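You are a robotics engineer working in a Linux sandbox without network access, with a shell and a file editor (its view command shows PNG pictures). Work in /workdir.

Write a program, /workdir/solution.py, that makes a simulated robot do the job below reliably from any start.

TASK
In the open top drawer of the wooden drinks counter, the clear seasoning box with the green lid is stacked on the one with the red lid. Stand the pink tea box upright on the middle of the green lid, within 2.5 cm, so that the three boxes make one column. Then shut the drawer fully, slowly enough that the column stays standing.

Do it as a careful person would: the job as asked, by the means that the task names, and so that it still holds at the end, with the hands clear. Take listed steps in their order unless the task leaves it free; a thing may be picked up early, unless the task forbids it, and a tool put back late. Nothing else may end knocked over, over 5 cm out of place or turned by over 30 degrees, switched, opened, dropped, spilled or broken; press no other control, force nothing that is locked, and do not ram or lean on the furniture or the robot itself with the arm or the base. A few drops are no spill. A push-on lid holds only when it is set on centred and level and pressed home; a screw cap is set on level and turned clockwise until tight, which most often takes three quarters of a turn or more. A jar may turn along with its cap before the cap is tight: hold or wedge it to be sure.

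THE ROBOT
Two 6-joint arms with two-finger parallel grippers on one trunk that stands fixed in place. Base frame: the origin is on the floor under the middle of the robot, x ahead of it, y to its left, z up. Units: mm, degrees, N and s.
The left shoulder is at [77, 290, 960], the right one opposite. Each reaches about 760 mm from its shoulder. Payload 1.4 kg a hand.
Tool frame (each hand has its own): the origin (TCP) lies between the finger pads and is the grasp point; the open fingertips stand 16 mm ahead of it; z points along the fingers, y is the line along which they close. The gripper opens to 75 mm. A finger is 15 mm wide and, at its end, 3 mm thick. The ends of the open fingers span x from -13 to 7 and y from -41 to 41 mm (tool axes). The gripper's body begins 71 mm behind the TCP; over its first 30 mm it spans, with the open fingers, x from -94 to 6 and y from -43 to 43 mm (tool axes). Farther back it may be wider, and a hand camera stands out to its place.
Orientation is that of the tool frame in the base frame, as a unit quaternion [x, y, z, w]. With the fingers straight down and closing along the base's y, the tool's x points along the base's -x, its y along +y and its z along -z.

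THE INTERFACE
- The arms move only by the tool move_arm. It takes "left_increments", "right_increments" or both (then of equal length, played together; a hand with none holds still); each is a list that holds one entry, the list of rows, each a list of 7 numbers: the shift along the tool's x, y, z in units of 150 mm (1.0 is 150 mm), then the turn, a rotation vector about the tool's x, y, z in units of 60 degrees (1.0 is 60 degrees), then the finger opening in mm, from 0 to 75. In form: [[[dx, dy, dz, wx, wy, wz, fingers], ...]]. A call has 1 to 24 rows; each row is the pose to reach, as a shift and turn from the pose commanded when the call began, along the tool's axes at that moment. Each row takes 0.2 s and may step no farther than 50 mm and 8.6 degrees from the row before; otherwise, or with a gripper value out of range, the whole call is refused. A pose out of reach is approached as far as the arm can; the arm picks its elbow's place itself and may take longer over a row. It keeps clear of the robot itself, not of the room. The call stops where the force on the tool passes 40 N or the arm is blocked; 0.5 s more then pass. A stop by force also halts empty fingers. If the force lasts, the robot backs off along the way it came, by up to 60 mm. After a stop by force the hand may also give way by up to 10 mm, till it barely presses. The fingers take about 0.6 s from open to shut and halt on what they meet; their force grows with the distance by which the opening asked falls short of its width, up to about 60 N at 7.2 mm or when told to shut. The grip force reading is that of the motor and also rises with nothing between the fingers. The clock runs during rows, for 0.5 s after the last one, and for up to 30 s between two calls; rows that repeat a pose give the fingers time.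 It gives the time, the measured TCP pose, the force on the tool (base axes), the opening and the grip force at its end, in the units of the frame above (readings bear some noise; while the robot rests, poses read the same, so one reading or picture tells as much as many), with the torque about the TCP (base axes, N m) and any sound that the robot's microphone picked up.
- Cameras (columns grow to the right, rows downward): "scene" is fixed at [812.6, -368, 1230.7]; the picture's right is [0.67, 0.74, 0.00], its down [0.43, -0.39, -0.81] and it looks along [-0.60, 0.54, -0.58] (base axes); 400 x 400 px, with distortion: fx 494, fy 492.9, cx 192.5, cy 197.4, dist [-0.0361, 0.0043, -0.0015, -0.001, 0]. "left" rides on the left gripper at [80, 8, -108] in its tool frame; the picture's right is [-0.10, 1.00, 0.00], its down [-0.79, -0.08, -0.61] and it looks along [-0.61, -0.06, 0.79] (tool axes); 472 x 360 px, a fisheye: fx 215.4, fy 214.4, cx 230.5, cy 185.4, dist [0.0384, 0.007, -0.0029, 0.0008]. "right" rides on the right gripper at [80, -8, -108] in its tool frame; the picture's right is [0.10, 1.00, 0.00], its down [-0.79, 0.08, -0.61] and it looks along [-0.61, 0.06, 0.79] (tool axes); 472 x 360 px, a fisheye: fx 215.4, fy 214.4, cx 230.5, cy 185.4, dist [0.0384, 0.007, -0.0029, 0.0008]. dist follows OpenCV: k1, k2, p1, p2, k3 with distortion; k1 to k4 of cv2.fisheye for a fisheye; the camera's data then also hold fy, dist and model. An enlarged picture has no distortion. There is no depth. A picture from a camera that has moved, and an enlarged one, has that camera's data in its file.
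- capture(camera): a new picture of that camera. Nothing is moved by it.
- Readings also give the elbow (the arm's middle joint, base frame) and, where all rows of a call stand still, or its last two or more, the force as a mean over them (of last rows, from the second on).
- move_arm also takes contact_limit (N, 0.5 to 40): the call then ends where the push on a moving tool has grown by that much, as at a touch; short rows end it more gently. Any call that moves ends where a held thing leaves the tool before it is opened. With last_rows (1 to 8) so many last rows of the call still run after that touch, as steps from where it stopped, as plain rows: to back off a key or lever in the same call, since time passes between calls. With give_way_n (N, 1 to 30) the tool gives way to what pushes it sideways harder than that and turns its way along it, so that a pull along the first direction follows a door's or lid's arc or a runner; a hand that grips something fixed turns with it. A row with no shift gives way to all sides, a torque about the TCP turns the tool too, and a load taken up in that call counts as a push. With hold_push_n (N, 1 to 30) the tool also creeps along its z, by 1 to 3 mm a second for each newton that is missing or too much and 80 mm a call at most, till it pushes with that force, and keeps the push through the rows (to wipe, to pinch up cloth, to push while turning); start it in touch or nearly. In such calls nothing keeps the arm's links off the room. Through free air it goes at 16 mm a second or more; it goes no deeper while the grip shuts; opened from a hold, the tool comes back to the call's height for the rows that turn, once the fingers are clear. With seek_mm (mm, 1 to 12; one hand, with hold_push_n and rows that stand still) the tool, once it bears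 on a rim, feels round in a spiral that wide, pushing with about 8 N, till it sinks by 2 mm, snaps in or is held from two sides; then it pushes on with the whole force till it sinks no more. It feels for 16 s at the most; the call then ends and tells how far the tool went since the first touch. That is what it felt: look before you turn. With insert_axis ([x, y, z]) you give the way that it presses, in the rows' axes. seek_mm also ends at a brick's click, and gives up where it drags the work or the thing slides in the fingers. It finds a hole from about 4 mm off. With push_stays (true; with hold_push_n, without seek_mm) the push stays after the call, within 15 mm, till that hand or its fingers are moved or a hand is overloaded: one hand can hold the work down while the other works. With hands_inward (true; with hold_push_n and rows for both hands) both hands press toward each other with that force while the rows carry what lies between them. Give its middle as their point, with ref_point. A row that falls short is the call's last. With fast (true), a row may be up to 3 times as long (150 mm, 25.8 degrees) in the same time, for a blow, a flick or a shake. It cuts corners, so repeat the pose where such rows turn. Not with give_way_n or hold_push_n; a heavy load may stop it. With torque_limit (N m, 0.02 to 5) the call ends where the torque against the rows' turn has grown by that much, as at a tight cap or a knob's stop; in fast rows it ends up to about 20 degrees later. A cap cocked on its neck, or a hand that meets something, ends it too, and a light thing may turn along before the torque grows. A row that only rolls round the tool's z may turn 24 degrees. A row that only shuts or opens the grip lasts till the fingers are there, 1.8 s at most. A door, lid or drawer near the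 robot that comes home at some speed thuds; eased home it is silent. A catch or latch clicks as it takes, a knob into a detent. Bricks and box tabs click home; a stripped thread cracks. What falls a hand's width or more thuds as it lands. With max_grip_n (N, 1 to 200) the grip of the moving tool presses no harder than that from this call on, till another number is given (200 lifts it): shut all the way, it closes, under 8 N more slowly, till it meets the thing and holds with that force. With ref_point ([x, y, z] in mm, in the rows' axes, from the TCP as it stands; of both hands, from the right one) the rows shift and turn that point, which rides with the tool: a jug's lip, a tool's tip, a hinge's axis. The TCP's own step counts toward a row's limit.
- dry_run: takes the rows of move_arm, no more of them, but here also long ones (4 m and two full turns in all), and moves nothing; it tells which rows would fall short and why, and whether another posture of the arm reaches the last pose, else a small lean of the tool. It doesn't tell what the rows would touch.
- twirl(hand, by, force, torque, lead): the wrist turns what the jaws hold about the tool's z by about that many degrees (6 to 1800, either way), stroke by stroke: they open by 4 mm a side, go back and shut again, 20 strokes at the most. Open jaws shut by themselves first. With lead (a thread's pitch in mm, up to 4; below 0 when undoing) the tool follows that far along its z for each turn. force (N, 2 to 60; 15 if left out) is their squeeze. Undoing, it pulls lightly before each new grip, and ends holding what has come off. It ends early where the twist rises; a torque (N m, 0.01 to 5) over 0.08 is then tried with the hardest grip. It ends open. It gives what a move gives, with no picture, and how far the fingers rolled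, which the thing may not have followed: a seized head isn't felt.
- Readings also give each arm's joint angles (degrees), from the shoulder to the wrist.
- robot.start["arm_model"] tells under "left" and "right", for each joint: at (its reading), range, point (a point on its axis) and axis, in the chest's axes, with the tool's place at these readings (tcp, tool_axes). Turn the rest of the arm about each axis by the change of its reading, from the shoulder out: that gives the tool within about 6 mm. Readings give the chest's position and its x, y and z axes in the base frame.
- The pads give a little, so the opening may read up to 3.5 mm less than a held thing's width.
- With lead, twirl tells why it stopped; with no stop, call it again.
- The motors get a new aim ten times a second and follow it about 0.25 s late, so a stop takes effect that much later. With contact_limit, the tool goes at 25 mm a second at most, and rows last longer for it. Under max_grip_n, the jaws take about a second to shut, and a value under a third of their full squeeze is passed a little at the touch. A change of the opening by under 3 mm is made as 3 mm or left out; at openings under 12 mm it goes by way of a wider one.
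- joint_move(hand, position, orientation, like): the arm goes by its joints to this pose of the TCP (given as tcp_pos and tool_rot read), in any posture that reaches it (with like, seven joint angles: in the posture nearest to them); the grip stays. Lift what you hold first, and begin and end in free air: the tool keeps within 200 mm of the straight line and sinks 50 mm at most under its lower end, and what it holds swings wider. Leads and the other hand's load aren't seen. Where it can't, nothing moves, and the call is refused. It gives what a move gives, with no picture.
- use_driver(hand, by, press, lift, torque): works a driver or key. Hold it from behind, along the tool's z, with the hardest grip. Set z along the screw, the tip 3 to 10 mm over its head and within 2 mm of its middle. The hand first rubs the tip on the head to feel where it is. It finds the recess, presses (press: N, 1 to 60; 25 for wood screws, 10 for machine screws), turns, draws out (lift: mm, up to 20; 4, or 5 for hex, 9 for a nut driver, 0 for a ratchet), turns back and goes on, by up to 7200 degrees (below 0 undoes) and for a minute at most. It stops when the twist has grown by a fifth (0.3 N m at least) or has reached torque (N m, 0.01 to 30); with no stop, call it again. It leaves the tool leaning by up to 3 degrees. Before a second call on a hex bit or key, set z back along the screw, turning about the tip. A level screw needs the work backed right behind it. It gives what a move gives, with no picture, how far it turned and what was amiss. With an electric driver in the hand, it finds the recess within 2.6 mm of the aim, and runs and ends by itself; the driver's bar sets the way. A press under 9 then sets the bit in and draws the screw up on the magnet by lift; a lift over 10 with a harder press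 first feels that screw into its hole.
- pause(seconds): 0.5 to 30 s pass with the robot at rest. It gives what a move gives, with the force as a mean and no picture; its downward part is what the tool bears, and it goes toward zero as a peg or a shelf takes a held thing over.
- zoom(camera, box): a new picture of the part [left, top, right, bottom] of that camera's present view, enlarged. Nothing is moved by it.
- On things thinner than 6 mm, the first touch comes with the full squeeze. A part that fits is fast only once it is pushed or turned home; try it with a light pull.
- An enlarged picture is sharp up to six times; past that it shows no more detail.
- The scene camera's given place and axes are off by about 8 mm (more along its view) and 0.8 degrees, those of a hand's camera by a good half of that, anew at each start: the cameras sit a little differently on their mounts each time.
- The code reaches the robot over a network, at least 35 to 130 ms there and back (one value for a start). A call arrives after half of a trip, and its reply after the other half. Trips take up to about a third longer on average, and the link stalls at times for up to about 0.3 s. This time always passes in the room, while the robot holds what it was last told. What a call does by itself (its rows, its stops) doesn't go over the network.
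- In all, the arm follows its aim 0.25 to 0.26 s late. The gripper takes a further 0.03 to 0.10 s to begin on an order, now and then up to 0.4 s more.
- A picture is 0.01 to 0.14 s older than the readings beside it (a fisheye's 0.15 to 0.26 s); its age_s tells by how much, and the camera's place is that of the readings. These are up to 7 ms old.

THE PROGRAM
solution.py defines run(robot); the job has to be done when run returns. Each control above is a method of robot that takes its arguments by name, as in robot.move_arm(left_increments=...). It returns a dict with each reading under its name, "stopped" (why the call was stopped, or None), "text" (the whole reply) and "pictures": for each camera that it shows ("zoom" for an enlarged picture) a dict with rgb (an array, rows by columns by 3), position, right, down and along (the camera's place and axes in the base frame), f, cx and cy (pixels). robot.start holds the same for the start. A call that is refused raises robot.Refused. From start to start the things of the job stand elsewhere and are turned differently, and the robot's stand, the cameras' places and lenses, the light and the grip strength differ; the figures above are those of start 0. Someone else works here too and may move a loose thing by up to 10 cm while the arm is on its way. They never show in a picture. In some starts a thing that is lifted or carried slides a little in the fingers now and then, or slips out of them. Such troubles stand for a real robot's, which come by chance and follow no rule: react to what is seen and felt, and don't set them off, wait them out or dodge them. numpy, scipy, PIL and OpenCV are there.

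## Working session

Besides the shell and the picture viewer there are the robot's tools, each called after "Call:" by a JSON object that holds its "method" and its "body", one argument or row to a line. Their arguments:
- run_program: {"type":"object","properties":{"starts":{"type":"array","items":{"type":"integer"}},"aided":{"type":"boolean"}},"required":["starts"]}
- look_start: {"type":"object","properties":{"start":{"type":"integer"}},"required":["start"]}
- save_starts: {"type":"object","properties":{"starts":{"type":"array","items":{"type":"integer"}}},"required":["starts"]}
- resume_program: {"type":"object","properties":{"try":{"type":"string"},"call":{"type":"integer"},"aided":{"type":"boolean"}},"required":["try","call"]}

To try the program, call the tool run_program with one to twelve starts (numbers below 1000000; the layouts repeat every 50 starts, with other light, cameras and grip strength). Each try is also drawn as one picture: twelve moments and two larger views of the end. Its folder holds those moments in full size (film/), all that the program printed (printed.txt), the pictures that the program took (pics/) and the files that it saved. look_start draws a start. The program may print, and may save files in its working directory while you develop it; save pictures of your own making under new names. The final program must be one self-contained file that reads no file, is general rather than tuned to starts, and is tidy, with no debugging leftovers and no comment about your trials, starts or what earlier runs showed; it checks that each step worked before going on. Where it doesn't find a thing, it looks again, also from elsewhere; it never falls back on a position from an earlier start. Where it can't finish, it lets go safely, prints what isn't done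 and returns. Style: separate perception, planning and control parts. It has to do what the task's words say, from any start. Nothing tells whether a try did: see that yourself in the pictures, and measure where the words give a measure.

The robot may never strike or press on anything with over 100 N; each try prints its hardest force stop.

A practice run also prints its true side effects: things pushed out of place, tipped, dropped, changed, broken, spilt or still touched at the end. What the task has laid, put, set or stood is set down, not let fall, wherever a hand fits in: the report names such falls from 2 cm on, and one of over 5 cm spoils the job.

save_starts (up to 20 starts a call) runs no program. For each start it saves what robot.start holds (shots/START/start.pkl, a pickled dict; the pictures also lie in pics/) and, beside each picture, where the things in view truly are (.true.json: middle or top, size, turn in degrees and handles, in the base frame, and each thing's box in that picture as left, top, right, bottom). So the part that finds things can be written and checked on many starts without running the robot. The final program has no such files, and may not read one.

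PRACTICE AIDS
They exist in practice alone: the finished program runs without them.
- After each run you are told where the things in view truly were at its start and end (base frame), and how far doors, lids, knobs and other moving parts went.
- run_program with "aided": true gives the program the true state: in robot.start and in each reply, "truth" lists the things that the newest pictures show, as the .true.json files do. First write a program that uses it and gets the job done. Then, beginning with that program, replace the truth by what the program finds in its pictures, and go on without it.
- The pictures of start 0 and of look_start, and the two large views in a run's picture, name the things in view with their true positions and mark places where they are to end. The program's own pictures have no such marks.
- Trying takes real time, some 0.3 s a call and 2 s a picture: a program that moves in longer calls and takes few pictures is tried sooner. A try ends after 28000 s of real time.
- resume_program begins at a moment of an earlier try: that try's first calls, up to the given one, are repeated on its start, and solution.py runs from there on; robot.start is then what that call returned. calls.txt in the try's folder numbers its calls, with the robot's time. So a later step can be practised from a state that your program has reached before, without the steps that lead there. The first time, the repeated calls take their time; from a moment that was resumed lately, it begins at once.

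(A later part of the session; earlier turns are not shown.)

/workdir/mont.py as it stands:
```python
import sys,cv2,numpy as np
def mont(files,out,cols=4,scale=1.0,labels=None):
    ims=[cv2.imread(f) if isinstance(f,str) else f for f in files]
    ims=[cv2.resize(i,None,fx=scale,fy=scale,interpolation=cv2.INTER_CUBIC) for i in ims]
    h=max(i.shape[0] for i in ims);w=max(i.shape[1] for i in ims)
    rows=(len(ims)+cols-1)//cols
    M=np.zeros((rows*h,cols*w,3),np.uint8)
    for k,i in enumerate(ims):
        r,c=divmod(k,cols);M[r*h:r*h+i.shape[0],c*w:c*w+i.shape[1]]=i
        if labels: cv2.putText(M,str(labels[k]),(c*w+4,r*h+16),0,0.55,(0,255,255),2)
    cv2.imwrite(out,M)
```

```bash
cd /workdir; cat > truth.py <<'E'
import json,numpy as np,pickle
def truth(i):
    T={}
    for c in ['scene','left','right']:
        for t in json.load(open(f'shots/{i}/pics/000_{c}.true.json'))['things']:
            T.setdefault(t['name'],t)
    return T
def start(i): return pickle.load(open(f'shots/{i}/start.pkl','rb'))
E
python3 -c "
from truth import *
names=set()
for i in range(30):
    T=truth(i);names|=set(T)
    tb=T['lotus tea box'];d=T['top drawer of the drinks counter'];l=T['lid of the sugar box'];s=T['sugar box'];sa=T.get('salt box')
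    ax=np.array(d['axis']);ax/=np.linalg.norm(ax);u=-ax;v=np.array([-u[1],u[0],0]);h=np.array(d['handles'][0])
    loc=lambda p:np.round([(np.array(p)-h)@u,(np.array(p)-h)@v]).astype(int)
    S=start(i)
    print(i,'tea',tb['centre'],tb['size'],tb['yaw'],'lid',l['centre'],s['yaw'],'h',h,round(np.degrees(np.arctan2(u[1],u[0]))),d['now'],'loc',loc(tb['centre']),loc(l['centre']),loc(sa['centre']) if sa else None)
print(names)
for i in range(30):
    S=start(i);print(i,S['left_tcp_pos'],S['right_tcp_pos'],S['chest position'],S['pictures']['scene']['position'],S['pictures']['scene']['f'],S['pictures']['left']['f'])
"
```

```text
0 tea [440.0, 132.0, 611.0] [130.0, 65.0, 75.0] -135.0 lid [526.0, -68.0, 714.0] 135.0 h [ 361. -127.  701.] 45 300.0 loc [239 127] [158 -75] [154 -75]
1 tea [442.0, 125.0, 611.0] [130.0, 65.0, 75.0] -135.0 lid [526.0, 3.0, 714.0] 135.0 h [361. -57. 701.] 45 300.0 loc [186  71] [159 -74] [155 -74]
2 tea [358.0, 62.0, 611.0] [130.0, 65.0, 75.0] -135.0 lid [526.0, -68.0, 714.0] 135.0 h [ 361. -127.  701.] 45 300.0 loc [132 136] [158 -75] [154 -75]
3 tea [356.0, 38.0, 611.0] [130.0, 65.0, 75.0] -135.0 lid [526.0, -68.0, 714.0] 135.0 h [ 361. -127.  701.] 45 300.0 loc [113 120] [158 -75] [154 -75]
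4 tea [461.0, 201.0, 611.0] [130.0, 65.0, 75.0] -135.0 lid [526.0, 3.0, 714.0] 135.0 h [361. -57. 701.] 45 300.0 loc [253 112] [159 -74] None
5 tea [408.0, -4.0, 611.0] [130.0, 65.0, 75.0] -135.0 lid [526.0, -68.0, 714.0] 135.0 h [ 361. -127.  701.] 45 300.0 loc [120  54] [158 -75] [154 -75]
6 tea [383.0, 143.0, 611.0] [130.0, 65.0, 75.0] -135.0 lid [526.0, 3.0, 714.0] 135.0 h [361. -57. 701.] 45 300.0 loc [157 126] [159 -74] None
7 tea [392.0, 192.0, 611.0] [130.0, 65.0, 75.0] -135.0 lid [491.0, 39.0, 714.0] 135.0 h [325. -21. 701.] 45 300.0 loc [198 103] [160 -75] [155 -76]
8 tea [392.0, 197.0, 611.0] [130.0, 65.0, 75.0] -135.0 lid [491.0, 39.0, 714.0] 135.0 h [325. -21. 701.] 45 300.0 loc [202 107] [160 -75] [155 -76]
9 tea [442.0, 141.0, 611.0] [130.0, 65.0, 75.0] -135.0 lid [526.0, -68.0, 714.0] 135.0 h [ 361. -127.  701.] 45 300.0 loc [247 132] [158 -75] [154 -75]
10 tea [544.0, 45.0, 611.0] [130.0, 65.0, 75.0] -135.0 lid [597.0, -68.0, 714.0] 135.0 h [ 431. -127.  701.] 45 300.0 loc [202  42] [159 -76] None
11 tea [498.0, 96.0, 611.0] [130.0, 65.0, 75.0] -135.0 lid [597.0, -68.0, 714.0] 135.0 h [ 431. -127.  701.] 45 300.0 loc [205 110] [159 -76] [155 -76]
12 tea [421.0, 103.0, 611.0] [130.0, 65.0, 75.0] -135.0 lid [491.0, -32.0, 714.0] 135.0 h [325. -92. 701.] 45 300.0 loc [206  70] [160 -75] [156 -75]
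13 tea [467.0, 153.0, 611.0] [130.0, 65.0, 75.0] -135.0 lid [526.0, 3.0, 714.0] 135.0 h [361. -57. 701.] 45 300.0 loc [223  74] [159 -74] None
14 tea [432.0, 104.0, 611.0] [130.0, 65.0, 75.0] -135.0 lid [526.0, -68.0, 714.0] 135.0 h [ 361. -127.  701.] 45 300.0 loc [214 113] [158 -75] [154 -75]
15 tea [439.0, 192.0, 611.0] [130.0, 65.0, 75.0] -135.0 lid [491.0, 39.0, 714.0] 135.0 h [325. -21. 701.] 45 300.0 loc [231  70] [160 -75] [155 -76]
16 tea [446.0, 114.0, 611.0] [130.0, 65.0, 75.0] -135.0 lid [526.0, -68.0, 714.0] 135.0 h [ 361. -127.  701.] 45 300.0 loc [231 110] [158 -75] [154 -75]
17 tea [595.0, 81.0, 611.0] [130.0, 65.0, 75.0] -180.0 lid [524.0, -120.0, 714.0] 90.0 h [365. -45. 701.] 0 300.0 loc [230 126] [159 -75] [155 -75]
18 tea [549.0, 21.0, 611.0] [130.0, 65.0, 75.0] -135.0 lid [597.0, -68.0, 714.0] 135.0 h [ 431. -127.  701.] 45 300.0 loc [188  21] [159 -76] [155 -76]
19 tea [486.0, 95.0, 611.0] [130.0, 65.0, 75.0] -135.0 lid [526.0, -68.0, 714.0] 135.0 h [ 361. -127.  701.] 45 300.0 loc [245  69] [158 -75] [154 -75]
20 tea [438.0, 132.0, 611.0] [130.0, 65.0, 75.0] -135.0 lid [526.0, 3.0, 714.0] 135.0 h [361. -57. 701.] 45 300.0 loc [188  79] [159 -74] [155 -74]
21 tea [421.0, -13.0, 611.0] [130.0, 65.0, 75.0] -135.0 lid [526.0, -68.0, 714.0] 135.0 h [ 361. -127.  701.] 45 300.0 loc [123  38] [158 -75] None
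22 tea [465.0, 54.0, 611.0] [130.0, 65.0, 75.0] -135.0 lid [491.0, -32.0, 714.0] 135.0 h [325. -92. 701.] 45 300.0 loc [202   4] [160 -75] [156 -75]
23 tea [441.0, -24.0, 611.0] [130.0, 65.0, 75.0] -135.0 lid [526.0, -68.0, 714.0] 135.0 h [ 361. -127.  701.] 45 300.0 loc [129  16] [158 -75] [154 -75]
24 tea [412.0, 59.0, 611.0] [130.0, 65.0, 75.0] -135.0 lid [526.0, -68.0, 714.0] 135.0 h [ 361. -127.  701.] 45 300.0 loc [168  95] [158 -75] [154 -75]
25 tea [525.0, 123.0, 611.0] [130.0, 65.0, 75.0] -180.0 lid [474.0, -70.0, 714.0] 90.0 h [315.   5. 701.] 0 300.0 loc [210 118] [159 -75] [155 -75]
26 tea [470.0, 39.0, 611.0] [130.0, 65.0, 75.0] -135.0 lid [562.0, -32.0, 714.0] 135.0 h [396. -92. 701.] 45 300.0 loc [145  40] [160 -75] [156 -75]
27 tea [472.0, 23.0, 611.0] [130.0, 65.0, 75.0] -135.0 lid [562.0, -32.0, 714.0] 135.0 h [396. -92. 701.] 45 300.0 loc [135  28] [160 -75] [156 -75]
28 tea [489.0, 88.0, 611.0] [130.0, 65.0, 75.0] -135.0 lid [562.0, -32.0, 714.0] 135.0 h [396. -92. 701.] 45 300.0 loc [193  62] [160 -75] None
29 tea [457.0, 92.0, 611.0] [130.0, 65.0, 75.0] -135.0 lid [526.0, -68.0, 714.0] 135.0 h [ 361. -127.  701.] 45 300.0 loc [223  87] [158 -75] None
{'takeaway cup', 'juice jug', 'dessert bowl', 'lid of the sugar box', 'bowl of soybeans', 'lid of the salt box', 'top drawer of the drinks counter', 'lotus tea box', 'salt box', 'dessert spoon', 'sugar box'}
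0 [307.1, 132.6, 969.6] [349.3, -182.6, 964.4] [-0.0, 0.1, 959.9] [ 812.6 -368.  1230.7] 494.0 215.4
1 [389.2, 192.6, 915.4] [264.9, -62.9, 1001.0] [0.1, 0.1, 959.9] [ 769.8 -217.9 1356.6] 439.6 215.4
2 [370.8, 135.7, 935.8] [382.7, -190.2, 911.3] [-0.1, 0.0, 960.0] [ 804.  -242.4 1316.3] 531.1 215.4
3 [372.7, 133.8, 936.6] [298.1, -150.2, 981.5] [-0.1, 0.1, 959.9] [ 712.3 -300.  1363.8] 531.1 215.4
4 [297.4, 150.1, 1004.5] [267.9, -49.0, 987.9] [-0.0, -0.1, 960.0] [ 836.7 -345.1 1210.1] 431.5 215.4
5 [305.9, 135.0, 979.4] [397.3, -236.3, 935.9] [-0.1, 0.1, 960.1] [ 756.5 -255.8 1370.2] 475.5 215.4
6 [293.0, 162.5, 990.1] [260.2, -80.6, 1004.0] [0.1, 0.0, 960.0] [ 365.9 -492.4 1319.7] 427.7 215.4
7 [286.9, 170.7, 1003.8] [271.8, -29.4, 937.2] [-0.0, -0.1, 960.0] [ 510.3 -385.3 1363.4] 390.3 215.4
8 [337.6, 206.1, 901.1] [268.0, -49.8, 983.2] [-0.0, -0.1, 960.0] [ 605.  -334.1 1358.2] 386.6 215.4
9 [368.5, 142.2, 940.7] [309.4, -125.3, 954.5] [0.1, 0.0, 960.1] [ 386.3 -559.9 1291.1] 417.5 215.4
10 [315.6, 108.2, 931.9] [291.8, -160.1, 993.9] [-0.2, -0.1, 960.1] [1138.2 -609.8 1354.9] 531.1 215.4
11 [370.9, 130.7, 900.5] [355.5, -172.6, 955.3] [0.0, 0.1, 960.0] [ 835.3 -304.6 1327.1] 531.1 215.4
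12 [342.6, 198.0, 957.8] [365.3, -149.0, 945.6] [-0.0, -0.0, 959.9] [ 666.5 -255.8 1396. ] 531.1 215.4
13 [301.0, 147.7, 975.4] [264.1, -66.4, 967.8] [0.1, -0.2, 960.2] [1058.2 -588.9 1344.5] 531.1 215.4
14 [347.6, 188.0, 965.7] [397.3, -171.0, 915.3] [-0.2, -0.2, 960.2] [1012.2 -596.6 1418.9] 531.1 215.4
15 [329.5, 214.3, 952.4] [272.6, -25.0, 919.8] [-0.1, 0.1, 960.0] [ 534.8 -321.6 1413. ] 390.2 215.4
16 [346.9, 190.6, 939.6] [361.9, -155.3, 950.0] [-0.1, 0.1, 960.0] [ 340.6 -616.8 1231.1] 437.7 215.4
17 [312.4, 118.2, 991.4] [367.4, -139.9, 931.5] [0.0, -0.1, 959.9] [ 646.6 -664.6 1672.1] 531.1 215.4
18 [312.6, 117.6, 943.9] [364.4, -212.2, 909.0] [0.1, -0.0, 960.1] [ 412.9 -547.8 1311.9] 433.0 215.4
19 [316.5, 108.2, 948.2] [406.8, -212.5, 907.2] [-0.1, 0.1, 959.9] [ 771.  -199.2 1397.4] 514.3 215.4
20 [358.0, 171.1, 907.1] [327.9, -58.6, 938.6] [-0.1, -0.0, 960.0] [ 434.5 -476.9 1333.7] 411.3 215.4
21 [311.7, 120.7, 965.0] [302.9, -135.5, 992.9] [-0.0, -0.2, 960.0] [ 729.6 -337.  1345.8] 511.7 215.4
22 [371.7, 207.0, 937.2] [357.2, -166.3, 915.8] [-0.2, -0.1, 960.1] [ 973.6 -347.9 1603.3] 531.1 215.4
23 [324.9, 78.6, 910.7] [304.1, -135.0, 983.9] [0.1, 0.1, 960.1] [ 679.4 -344.6 1377.9] 426.0 215.4
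24 [295.8, 152.2, 978.1] [297.7, -151.1, 975.7] [0.2, 0.1, 959.7] [ 580.8 -358.1 1409.4] 398.1 215.4
25 [255.3, 467.4, 1002.9] [387.2, -178.1, 913.6] [-0.0, 0.1, 960.0] [ 453.1 -871.5 1390.2] 531.1 215.4
26 [311.5, 121.6, 983.4] [368.9, -137.1, 917.3] [0.0, -0.1, 960.0] [ 646.9 -595.3 1672.1] 531.1 215.4
27 [351.6, 179.3, 939.4] [371.3, -133.3, 935.3] [-0.1, -0.1, 959.9] [ 462.6 -505.1 1326.5] 416.0 215.4
28 [300.9, 146.3, 977.1] [260.9, -80.3, 990.1] [-0.0, -0.1, 960.0] [ 568.7 -435.2 1363.8] 399.5 215.4
29 [309.8, 124.9, 998.5] [301.3, -142.4, 986.0] [-0.0, -0.0, 960.0] [ 620.  -336.6 1407.6] 404.0 215.4
```

```bash
cd /workdir; python3 -c "
from mont import mont
mont([f'shots/{i}/pics/000_scene.png' for i in range(12,30)],f'v/m_scene.png',5,0.9,list(range(12,30)))
mont([f'shots/{i}/pics/000_{c}.png' for i,c in [(1,'left'),(1,'right'),(9,'scene'),(8,'scene')]],f'v/a.png',2,2)
"
```

```text
(no output)
```

View /workdir/v/m_scene.png

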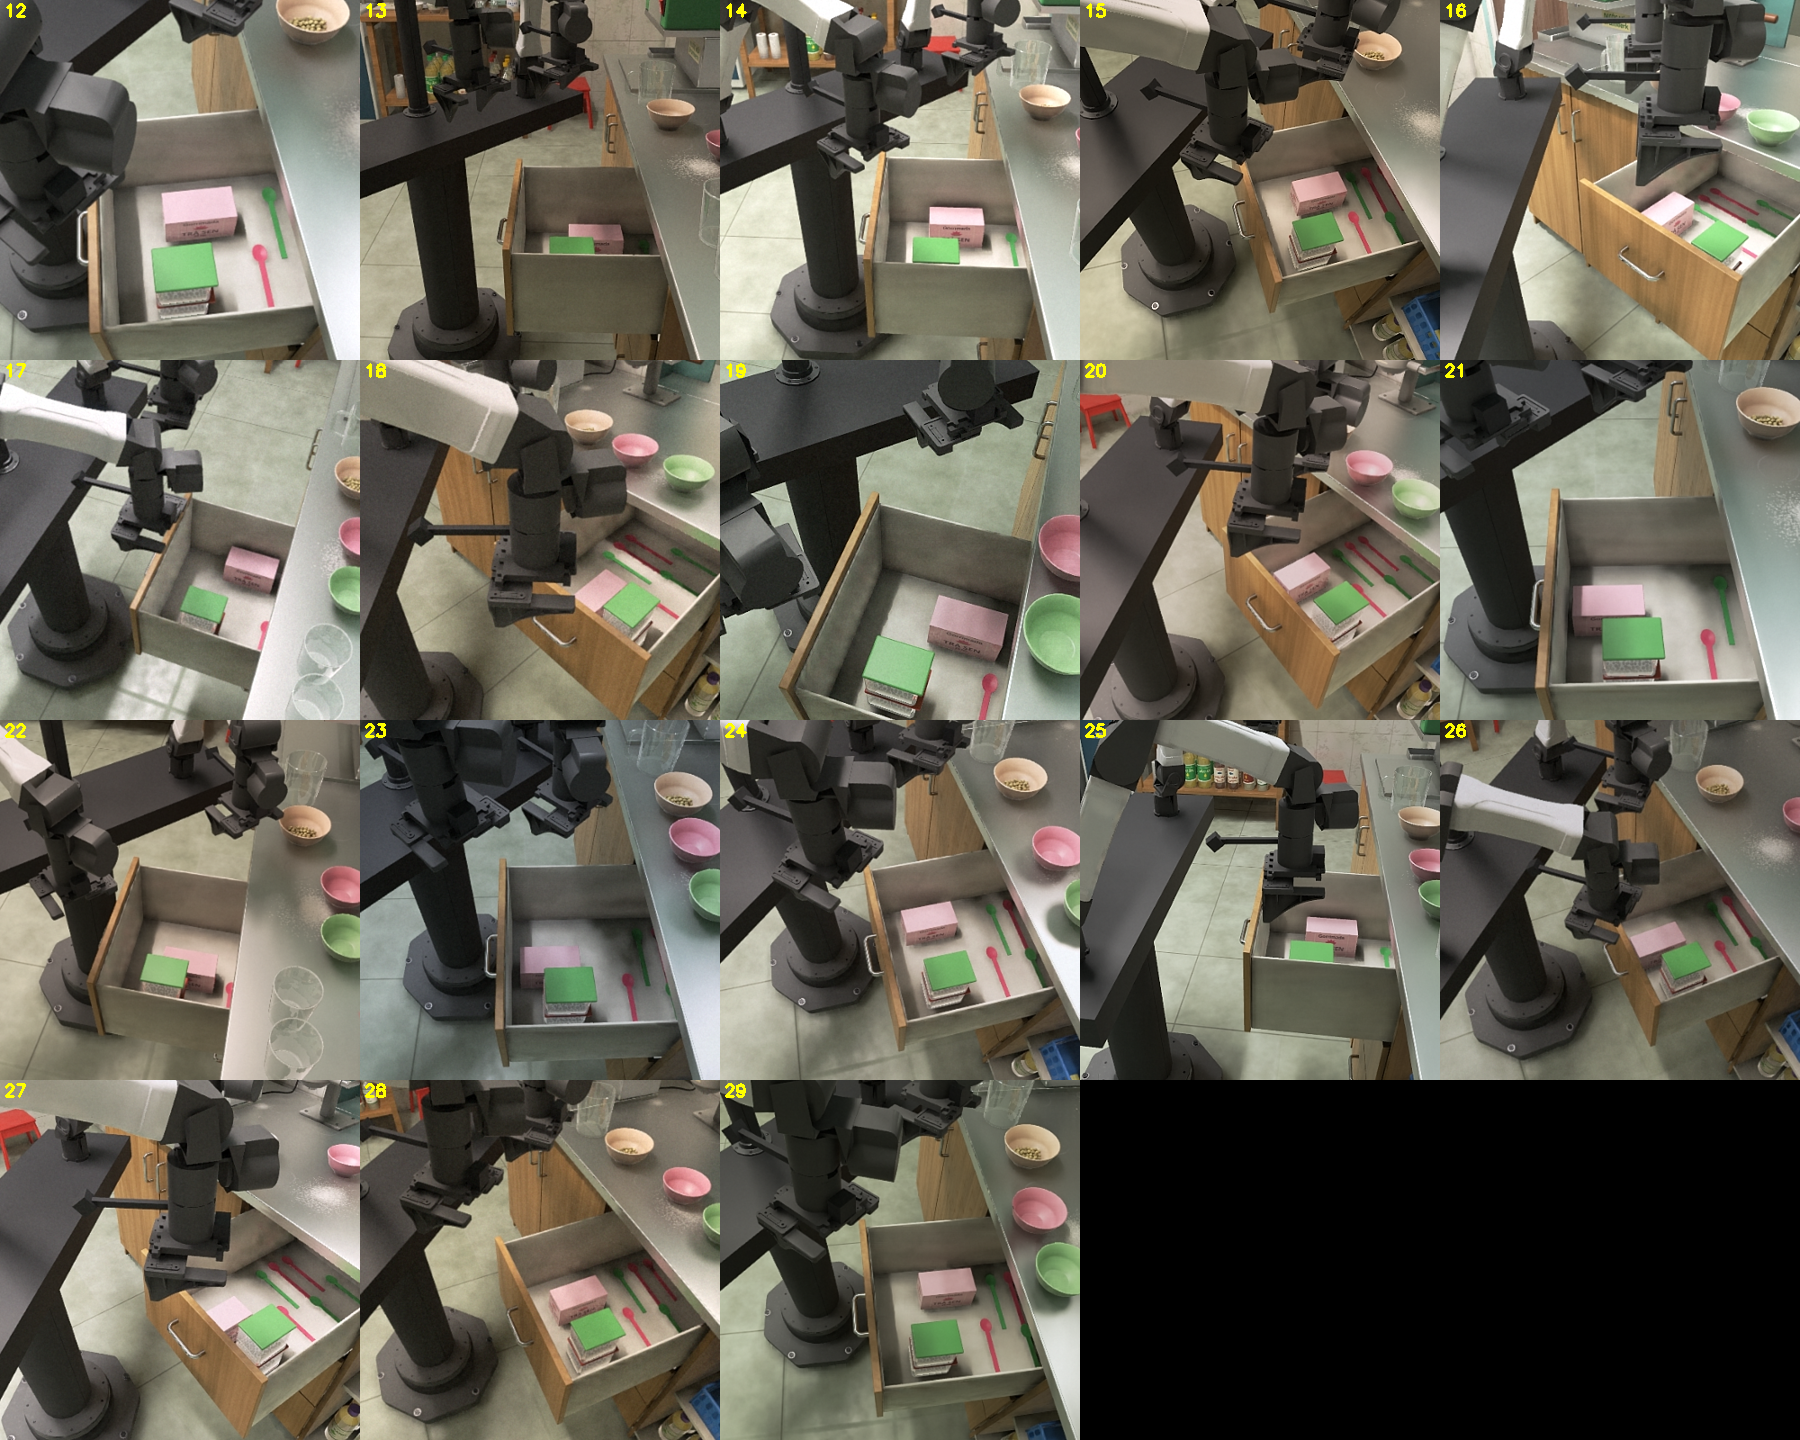

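View /workdir/v/a.png

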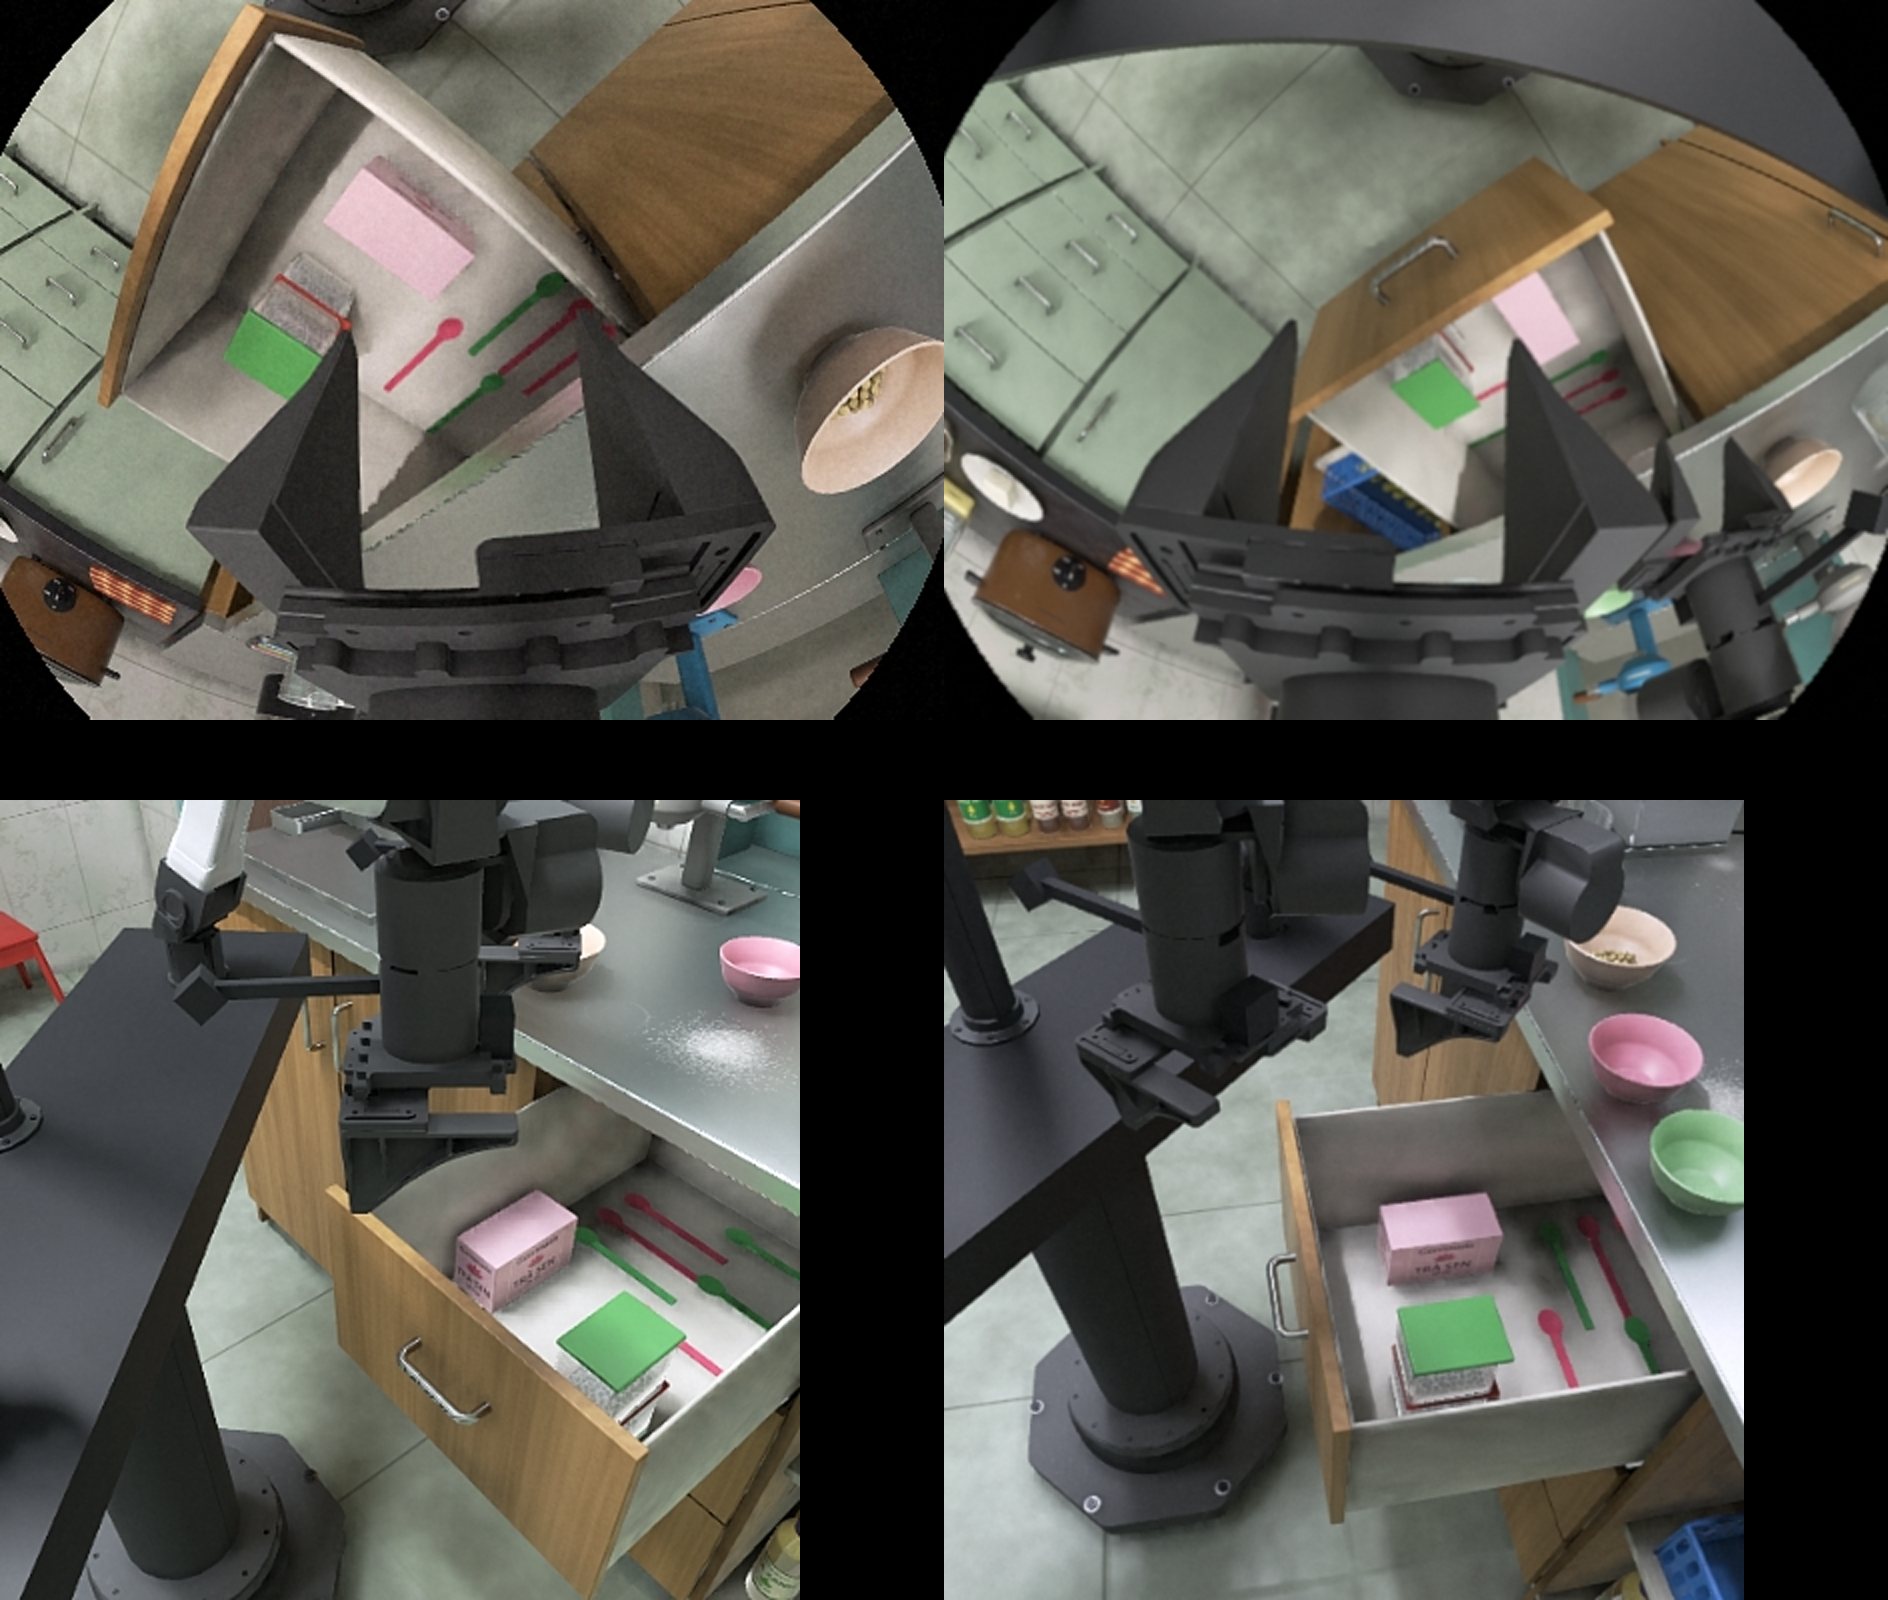

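```bash
cd /workdir; cat > devlib.py <<'E'
import numpy as np, pickle
from scipy.spatial.transform import Rotation as Rot
def unit(v): v=np.asarray(v,float); return v/np.linalg.norm(v)
def tool_axes(yaw,lean=0.0):
    """fingers down, body side (-x) toward yaw; lean>0: fingers point toward yaw"""
    R=np.diag([-1.,1,-1])
    return Rot.from_euler('z',yaw,degrees=True).as_matrix()@Rot.from_euler('y',-lean,degrees=True).as_matrix()@R
class Dev:
    def __init__(s,robot):
        s.r=robot;s.last=robot.start;s.log=[('start',robot.start)];s.grip={'left':75,'right':75}
        s.cmd={h:s.pose(h) for h in('left','right')}
    def pose(s,h): return np.array(s.last[h+'_tcp_pos']),Rot.from_quat(s.last[h+'_tool_rot']).as_matrix()
    def rec(s,tag,r):
        s.log.append((tag,r))
        if 'left_tcp_pos' in r: s.last=r
        return r
    def move(s,h,p,R=None,grip=None,step=30,ang=6,hold=0,tag='move',**kw):
        p0,R0=s.cmd[h]
        if R is None:R=R0
        if grip is not None:s.grip[h]=grip
        p=np.array(p,float)
        while True:
            p0,R0=s.cmd[h]
            d=R0.T@(p-p0);w=Rot.from_matrix(R0.T@R).as_rotvec(degrees=True)
            n=max(1,int(np.ceil(max(np.linalg.norm(d)/step,np.linalg.norm(w)/ang))))
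            m=min(n,24-hold)
            rows=[[*map(float,d*k/n/150),*map(float,w*k/n/60),float(s.grip[h])] for k in range(1,m+1)]
            rows+=[rows[-1]]*hold
            r=s.rec(tag,s.r.move_arm(**{h+'_increments':[rows]},**kw))
            s.cmd[h]=(p0+R0@d*m/n,R0@Rot.from_rotvec(w*m/n,degrees=True).as_matrix())
            pm,Rm=s.pose(h)
            print(tag,h,'t',r['t'],'cmd',s.cmd[h][0].round(1),'err',(pm-s.cmd[h][0]).round(1),Rot.from_matrix(Rm@s.cmd[h][1].T).as_rotvec(degrees=True).round(1),'F',r[h+'_wrist_force'],'gap',r[h+'_finger_gap'],r[h+'_grasp_force'],'stop',r['stopped'],'pics',list(r.get('pictures',{})))
            if r['stopped']:
                print(r['text']);s.cmd[h]=s.pose(h);return r
            if m==n:return r
    def cap(s,c,tag=None): return s.rec(tag or 'cap_'+c,s.r.capture(camera=c))
    def zoom(s,c,box,tag=None): return s.rec(tag or 'zoom_'+c,s.r.zoom(camera=c,box=box))
    def save(s): pickle.dump(s.log,open('log.pkl','wb'))
def tru(r,name):
    return [t for t in (r['truth']['things'] if isinstance(r['truth'],dict) else r['truth']) if t['name']==name][0]
E
cat devlib.py > solution.py; cat >> solution.py <<'E'
def run(robot):
    D=Dev(robot)
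    try:
        print(robot.start['truth'])
        tea=np.array(tru(robot.start,'lotus tea box')['centre']);dr=tru(robot.start,'top drawer of the drinks counter')
        u=-unit(dr['axis']);v=np.array([-u[1],u[0],0]);H=np.array(dr['handles'][0]);yaw=np.degrees(np.arctan2(u[1],u[0]))
        W=lambda a,b,z:np.array([*(H+a*u+b*v)[:2],z])
        r=D.move('right',[300,-330,1000]);print(r['text']);print(r.keys())
        r=D.cap('scene');print(r['text']);print(r.keys())
        r=D.zoom('scene',[80,160,400,400]);print(r['text']);print({k:(v_ if k!='rgb' else v_.shape) for k,v_ in r['pictures']['zoom'].items()})
        D.move('left',W(180,40,960),tool_axes(yaw));D.cap('left')
        r=D.zoom('left',[86,0,386,300]);print(r['text']);print({k:(v_ if k!='rgb' else v_.shape) for k,v_ in r['pictures']['zoom'].items()})
        D.move('left',W(180,-60,900),tool_axes(yaw));D.cap('left')
        D.move('left',W(180,100,860),tool_axes(yaw));D.cap('left')
        D.move('left',W(180,100,780),tool_axes(yaw,10));D.cap('left');D.cap('scene')
        D.move('left',W(190,110,720),tool_axes(yaw,10));D.cap('left');D.cap('scene')
        r=D.zoom('left',[136,50,336,250])
        D.move('left',W(180,100,900),tool_axes(yaw));D.cap('left')
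        D.move('left',[300,330,1000],tool_axes(0))
        D.move('right',W(0,-60,940),tool_axes(yaw,0));D.cap('right')
        D.move('right',W(-30,-100,880),tool_axes(yaw,30));D.cap('right');D.cap('scene')
        D.move('right',W(-30,-100,780),tool_axes(yaw,40));D.cap('right');D.cap('scene')
    finally: D.save()
E
```

```text
(no output)
```

Call:
{"method": "run_program", "body": {
  "starts": [0],
  "aided": true
}}

```text
start 0: the program ran to its end; ended at 19 s after 28 calls; force stops 0; side effects: none; picture: runs/003_start0/film.png
truly, at the start (base frame, mm): lotus tea box middle [440.0, 132.0, 611.0], turned -135.0 degrees; lid of the sugar box middle [526.0, -68.0, 714.0], turned to -0.0 degrees (shut 0.0, open 110.0); top drawer of the drinks counter middle [514.0, 26.0, 647.0], slid to 300.0 (shut 0.0, open 391.0); dessert bowl middle [551.0, 197.0, 866.0], turned 135.0 degrees; bowl of soybeans middle [460.0, 361.0, 868.0], turned 135.0 degrees; juice jug middle [326.0, 454.0, 898.0], turned -135.0 degrees; dessert bowl middle [646.0, 102.0, 866.0], turned 135.0 degrees; sugar box middle [523.0, -71.0, 678.0], turned 135.0 degrees; lid of the salt box middle [526.0, -68.0, 642.0], turned to -0.0 degrees (shut 0.0, open 110.0); salt box middle [523.0, -71.0, 606.0], turned 135.0 degrees
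truly, at the end (base frame, mm): lotus tea box middle [440.0, 132.0, 611.0], turned -135.0 degrees; lid of the sugar box middle [526.0, -68.0, 714.0], turned to -0.0 degrees (shut 0.0, open 110.0); top drawer of the drinks counter middle [514.0, 26.0, 647.0], slid to 300.0 (shut 0.0, open 391.0); motor switch of the cane press middle [261.0, 575.0, 1090.0], turned to -12.0 degrees (shut -12.0, open 12.0); juice jug middle [326.0, 454.0, 898.0], turned -135.0 degrees; sugar box middle [523.0, -71.0, 678.0], turned 135.0 degrees; lid of the salt box middle [526.0, -68.0, 642.0], turned to -0.0 degrees (shut 0.0, open 110.0); bowl of soybeans middle [460.0, 361.0, 868.0], turned 135.0 degrees; salt box middle [523.0, -71.0, 606.0], turned 135.0 degrees; front roller of the cane press middle [217.0, 726.0, 1080.0], turned to -0.0 degrees (shut 0.0, open 360.0); guard of the cane press middle [251.0, 760.0, 1185.0], turned to -0.0 degrees (shut 0.0, open 88.0); sugar cane press middle [203.0, 777.0, 1010.0], turned -45.0 degrees; dessert bowl middle [551.0, 197.0, 866.0], turned 135.0 degrees; dessert spoon middle [627.0, 45.0, 575.0], turned 135.0 degrees; dessert bowl middle [646.0, 102.0, 866.0], turned 135.0 degrees; crank of the soy milk mill middle [723.0, 524.0, 995.0], turned to 0.0 degrees (shut 0.0, open 360.0)
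truly, parts that move: lid of the sugar box turns from 0 (shut) to 110 (open) degrees: -0 at the start, -0 to -0 on the way, -0 at the end; top drawer of the drinks counter slides from 0 (shut) to 391 (open) mm: 300 at the start, 300 to 300 on the way, 300 at the end; lid of the salt box turns from 0 (shut) to 110 (open) degrees: -0 at the start, -0 to -0 on the way, -0 at the end; second door of the drinks counter turns from 0 (shut) to 110 (open) degrees: 0 at the start, 0 to 0 on the way, 0 at the end; crank of the soy milk mill turns from 0 (shut) to 360 (open) degrees: 0 at the start, 0 to 0 on the way, 0 at the end; front roller of the cane press turns from 0 (shut) to 360 (open) degrees: -0 at the start, -0 to -0 on the way, -0 at the end; guard of the cane press turns from 0 (shut) to 88 (open) degrees: -0 at the start, -0 to -0 on the way, -0 at the end; motor switch of the cane press turns from -12 (shut) to 12 (open) degrees: -12 at the start, -12 to -12 on the way, -12 at the end
xes: [[1.0, 0.0, 0.0], [0.0, 1.0, 0.0], [0.0, 0.0, 1.0]]
dict_keys(['stopped', 'text', 't', 'left_tcp_pos', 'left_tool_rot', 'left_wrist_force', 'left_ft_torque', 'left_finger_gap', 'left_grasp_force', 'left_joint angles', 'left_elbow', 'right_tcp_pos', 'right_tool_rot', 'right_wrist_force', 'right_ft_torque', 'right_finger_gap', 'right_grasp_force', 'right_joint angles', 'right_elbow', "right joints allow a turn about the tool's z of", 'chest position', 'chest axes', 'truth', 'pictures'])
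taken
dict_keys(['stopped', 'text', 'taken', 'truth', 'pictures'])
1.23 times; it has an f, cx and cy of its own
{'position': array([ 812.6, -368. , 1230.7]), 'right': array([0.6689, 0.7433, 0.    ]), 'down': array([ 0.4346, -0.3911, -0.8113]), 'along': array([-0.6031,  0.5427, -0.5846]), 'f': 609.7, 'cx': 139.8, 'cy': 137.5, 'age_s': 0.09, 'rgb': (400, 400, 3)}
move left t 3.6 cmd [460.   28.6 960. ] err [-46.1  28.3   5.3] [ -0.1  -0.7 -13.5] F [0.8, -0.5, 1.1] gap 75.0 0.0 stop None pics []
0.98 times; it has an f, cx and cy of its own
{'position': array([ 339.9,   21.8, 1072.9]), 'right': array([-0.4359,  0.9   , -0.0087]), 'down': array([0.7053, 0.3475, 0.6179]), 'along': array([ 0.559 ,  0.2632, -0.7862]), 'f': 211.3, 'cx': 222.9, 'cy': 310.2, 'age_s': 0.183, 'rgb': (472, 472, 3)}
move left t 4.4 cmd [530.7 -42.1 900. ] err [-108.1   89.7   53.9] [ -0.1  -0.4 -13. ] F [-7.3, 4.8, -2.7] gap 75.0 0.1 stop None pics []
move left t 6.2 cmd [417.6  71.  860. ] err [-79.3 109.4  46.9] [  0.3  -0.1 -13. ] F [5.1, -2.9, 0.6] gap 75.0 0.0 stop None pics []
move left t 7.4 cmd [417.6  71.  780. ] err [-77.8 110.5  54. ] [ -0.6  -0.9 -13.2] F [0.5, 0.4, 3.0] gap 75.0 0.1 stop None pics []
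move left t 8.6 cmd [417.6  85.1 720. ] err [-73.  108.3  51.7] [ -0.4  -0.9 -13. ] F [-0.1, 0.2, 3.0] gap 75.0 0.0 stop None pics []
move left t 10.7 cmd [417.6  71.  900. ] err [-79.8 110.8  45.4] [  0.6   0.1 -12.8] F [-3.5, 1.1, -2.5] gap 75.0 0.1 stop None pics []
move left t 13.3 cmd [ 300.  330. 1000.] err [-12.7  98.2  33.9] [ 0.2 -0.8 -7.9] F [-5.1, -4.6, -4.3] gap 75.0 0.0 stop None pics []
move right t 15.5 cmd [ 403.4 -169.4  940. ] err [-1.6 -2.4  2.1] [ 0.  -0.1 -0.7] F [-5.9, -2.9, -1.4] gap 75.0 0.1 stop None pics []
move right t 17.1 cmd [ 410.5 -218.9  880. ] err [ 0.   0.1 -2.1] [-0.2  0.6 -0.2] F [4.6, 0.8, -0.8] gap 75.0 0.0 stop None pics []
move right t 18.5 cmd [ 410.5 -218.9  780. ] err [2.1 0.6 3.7] [-0.4 -0.3 -0. ] F [-1.1, 0.7, 4.6] gap 75.0 0.1 stop None pics []
```

```bash
cd /workdir; ls runs/003_start0 runs/003_start0/*/; cut -c1-400 runs/003_start0/printed.txt | head -40; cat runs/003_start0/calls.txt | cut -c1-250
```

```text
runs/003_start0:
calls.txt
film
film.png
log.pkl
pics
printed.txt
solution.py

runs/003_start0/film/:
00_0s.png
01_2s.png
02_2s.png
03_7s.png
04_7s.png
05_9s.png
06_9s.png
07_15s.png
08_17s.png
09_19s.png
10_19s.png
11_19s.png

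runs/003_start0/pics/:
000_left.json
000_left.png
000_right.json
000_right.png
000_scene.json
000_scene.png
002_scene.json
002_scene.png
003_zoom.json
003_zoom.png
005_left.json
005_left.png
006_zoom.json
006_zoom.png
008_left.json
008_left.png
010_left.json
010_left.png
013_left.json
013_left.png
014_scene.json
014_scene.png
016_left.json
016_left.png
017_scene.json
017_scene.png
018_zoom.json
018_zoom.png
020_left.json
020_left.png
024_right.json
024_right.png
026_right.json
026_right.png
027_scene.json
027_scene.png
029_right.json
029_right.png
030_scene.json
030_scene.png
[{'name': 'lotus tea box', 'centre': [440.0, 132.0, 611.0], 'size': [130.0, 65.0, 75.0], 'yaw': -135.0, 'tilt': 0, 'foot_top_z': [574.0, 649.0]}, {'name': 'lid of the sugar box', 'centre': [526.0, -68.0, 714.0], 'handles': [[559.0, -35.0, 715.0]], 'moves': 'turns', 'axis': [0.71, -0.71, 0.0], 'pivot': [493.0, -101.0, 714.0], 'now': -0.0, 'shut_open': [0.0, 110.0]}, {'name': 'top drawer of the drin
move right t 1.8 cmd [ 300. -330. 1000.] err [ 3.3 -0.2 -1.1] [-0.2 -0.1 -0.2] F [3.5, 0.4, 2.1] gap 75.0 0.1 stop None pics []
t: 1.8
left_tcp_pos: [307.2, 132.7, 969.6]
left_tool_rot: [0.002, 1.0, 0.003, 0.002]
left_wrist_force: [0.2, 0.1, -0.4]
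left_ft_torque: [0.0, 0.04, 0.0]
left_finger_gap: 75.0
left_grasp_force: 0.2
left_joint angles: [30.1, 13.9, 0.0, 91.3, 74.8, 90.4, 30.0]
left_elbow: [131.9, 258.1, 1216.0]
right_tcp_pos: [303.3, -330.2, 998.9]
right_tool_rot: [0.002, 1.0, 0.001, 0.0]
right_wrist_force: [3.5, 0.4, 2.1]
right_ft_torque: [-0.04, -0.05, -0.05]
right_finger_gap: 75.0
right_grasp_force: 0.1
right_joint angles: [-6.1, 3.7, 0.0, 96.4, 79.8, 89.9, -5.9]
right_elbow: [97.2, -304.0, 1223.1]
right joints allow a turn about the tool's z of: [130.0, -120.0]
chest position: [-0.0, 0.1, 959.9]
chest axes: [[1.0, 0.0, 0.0], [0.0, 1.0, 0.0], [0.0, 0.0, 1.0]]
dict_keys(['stopped', 'text', 't', 'left_tcp_pos', 'left_tool_rot', 'left_wrist_force', 'left_ft_torque', 'left_finger_gap', 'left_grasp_force', 'left_joint angles', 'left_elbow', 'right_tcp_pos', 'right_tool_rot', 'right_wrist_force', 'right_ft_torque', 'right_finger_gap', 'right_grasp_force', 'right_joint angles', 'right_elbow', "right joints allow a turn about the tool's z of", 'chest position'
taken
dict_keys(['stopped', 'text', 'taken', 'truth', 'pictures'])
1.23 times; it has an f, cx and cy of its own
{'position': array([ 812.6, -368. , 1230.7]), 'right': array([0.6689, 0.7433, 0.    ]), 'down': array([ 0.4346, -0.3911, -0.8113]), 'along': array([-0.6031,  0.5427, -0.5846]), 'f': 609.7, 'cx': 139.8, 'cy': 137.5, 'age_s': 0.09, 'rgb': (400, 400, 3)}
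move left t 3.6 cmd [460.   28.6 960. ] err [-46.1  28.3   5.3] [ -0.1  -0.7 -13.5] F [0.8, -0.5, 1.1] gap 75.0 0.0 stop None pics []
0.98 times; it has an f, cx and cy of its own
{'position': array([ 339.9,   21.8, 1072.9]), 'right': array([-0.4359,  0.9   , -0.0087]), 'down': array([0.7053, 0.3475, 0.6179]), 'along': array([ 0.559 ,  0.2632, -0.7862]), 'f': 211.3, 'cx': 222.9, 'cy': 310.2, 'age_s': 0.183, 'rgb': (472, 472, 3)}
move left t 4.4 cmd [530.7 -42.1 900. ] err [-108.1   89.7   53.9] [ -0.1  -0.4 -13. ] F [-7.3, 4.8, -2.7] gap 75.0 0.1 stop None pics []
move left t 6.2 cmd [417.6  71.  860. ] err [-79.3 109.4  46.9] [  0.3  -0.1 -13. ] F [5.1, -2.9, 0.6] gap 75.0 0.0 stop None pics []
move left t 7.4 cmd [417.6  71.  780. ] err [-77.8 110.5  54. ] [ -0.6  -0.9 -13.2] F [0.5, 0.4, 3.0] gap 75.0 0.1 stop None pics []
move left t 8.6 cmd [417.6  85.1 720. ] err [-73.  108.3  51.7] [ -0.4  -0.9 -13. ] F [-0.1, 0.2, 3.0] gap 75.0 0.0 stop None pics []
move left t 10.7 cmd [417.6  71.  900. ] err [-79.8 110.8  45.4] [  0.6   0.1 -12.8] F [-3.5, 1.1, -2.5] gap 75.0 0.1 stop None pics []
move left t 13.3 cmd [ 300.  330. 1000.] err [-12.7  98.2  33.9] [ 0.2 -0.8 -7.9] F [-5.1, -4.6, -4.3] gap 75.0 0.0 stop None pics []
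move right t 15.5 cmd [ 403.4 -169.4  940. ] err [-1.6 -2.4  2.1] [ 0.  -0.1 -0.7] F [-5.9, -2.9, -1.4] gap 75.0 0.1 stop None pics []
move right t 17.1 cmd [ 410.5 -218.9  880. ] err [ 0.   0.1 -2.1] [-0.2  0.6 -0.2] F [4.6, 0.8, -0.8] gap 75.0 0.0 stop None pics []
move right t 18.5 cmd [ 410.5 -218.9  780. ] err [2.1 0.6 3.7] [-0.4 -0.3 -0. ] F [-1.1, 0.7, 4.6] gap 75.0 0.1 stop None pics []
1 1.8 s move_arm
2 1.8 s capture
3 1.8 s zoom
4 3.6 s move_arm
5 3.6 s capture
6 3.7 s zoom
7 4.4 s move_arm
8 4.5 s capture
9 6.2 s move_arm
10 6.2 s capture
11 7.4 s move_arm
12 7.4 s capture
13 7.5 s capture
14 8.6 s move_arm
15 8.7 s capture
16 8.7 s capture
17 8.8 s zoom
18 10.7 s move_arm
19 10.8 s capture
20 13.3 s move_arm
21 15.5 s move_arm
22 15.5 s capture
23 17.1 s move_arm
24 17.1 s capture
25 17.1 s capture
26 18.5 s move_arm
27 18.5 s capture
28 18.6 s capture
```

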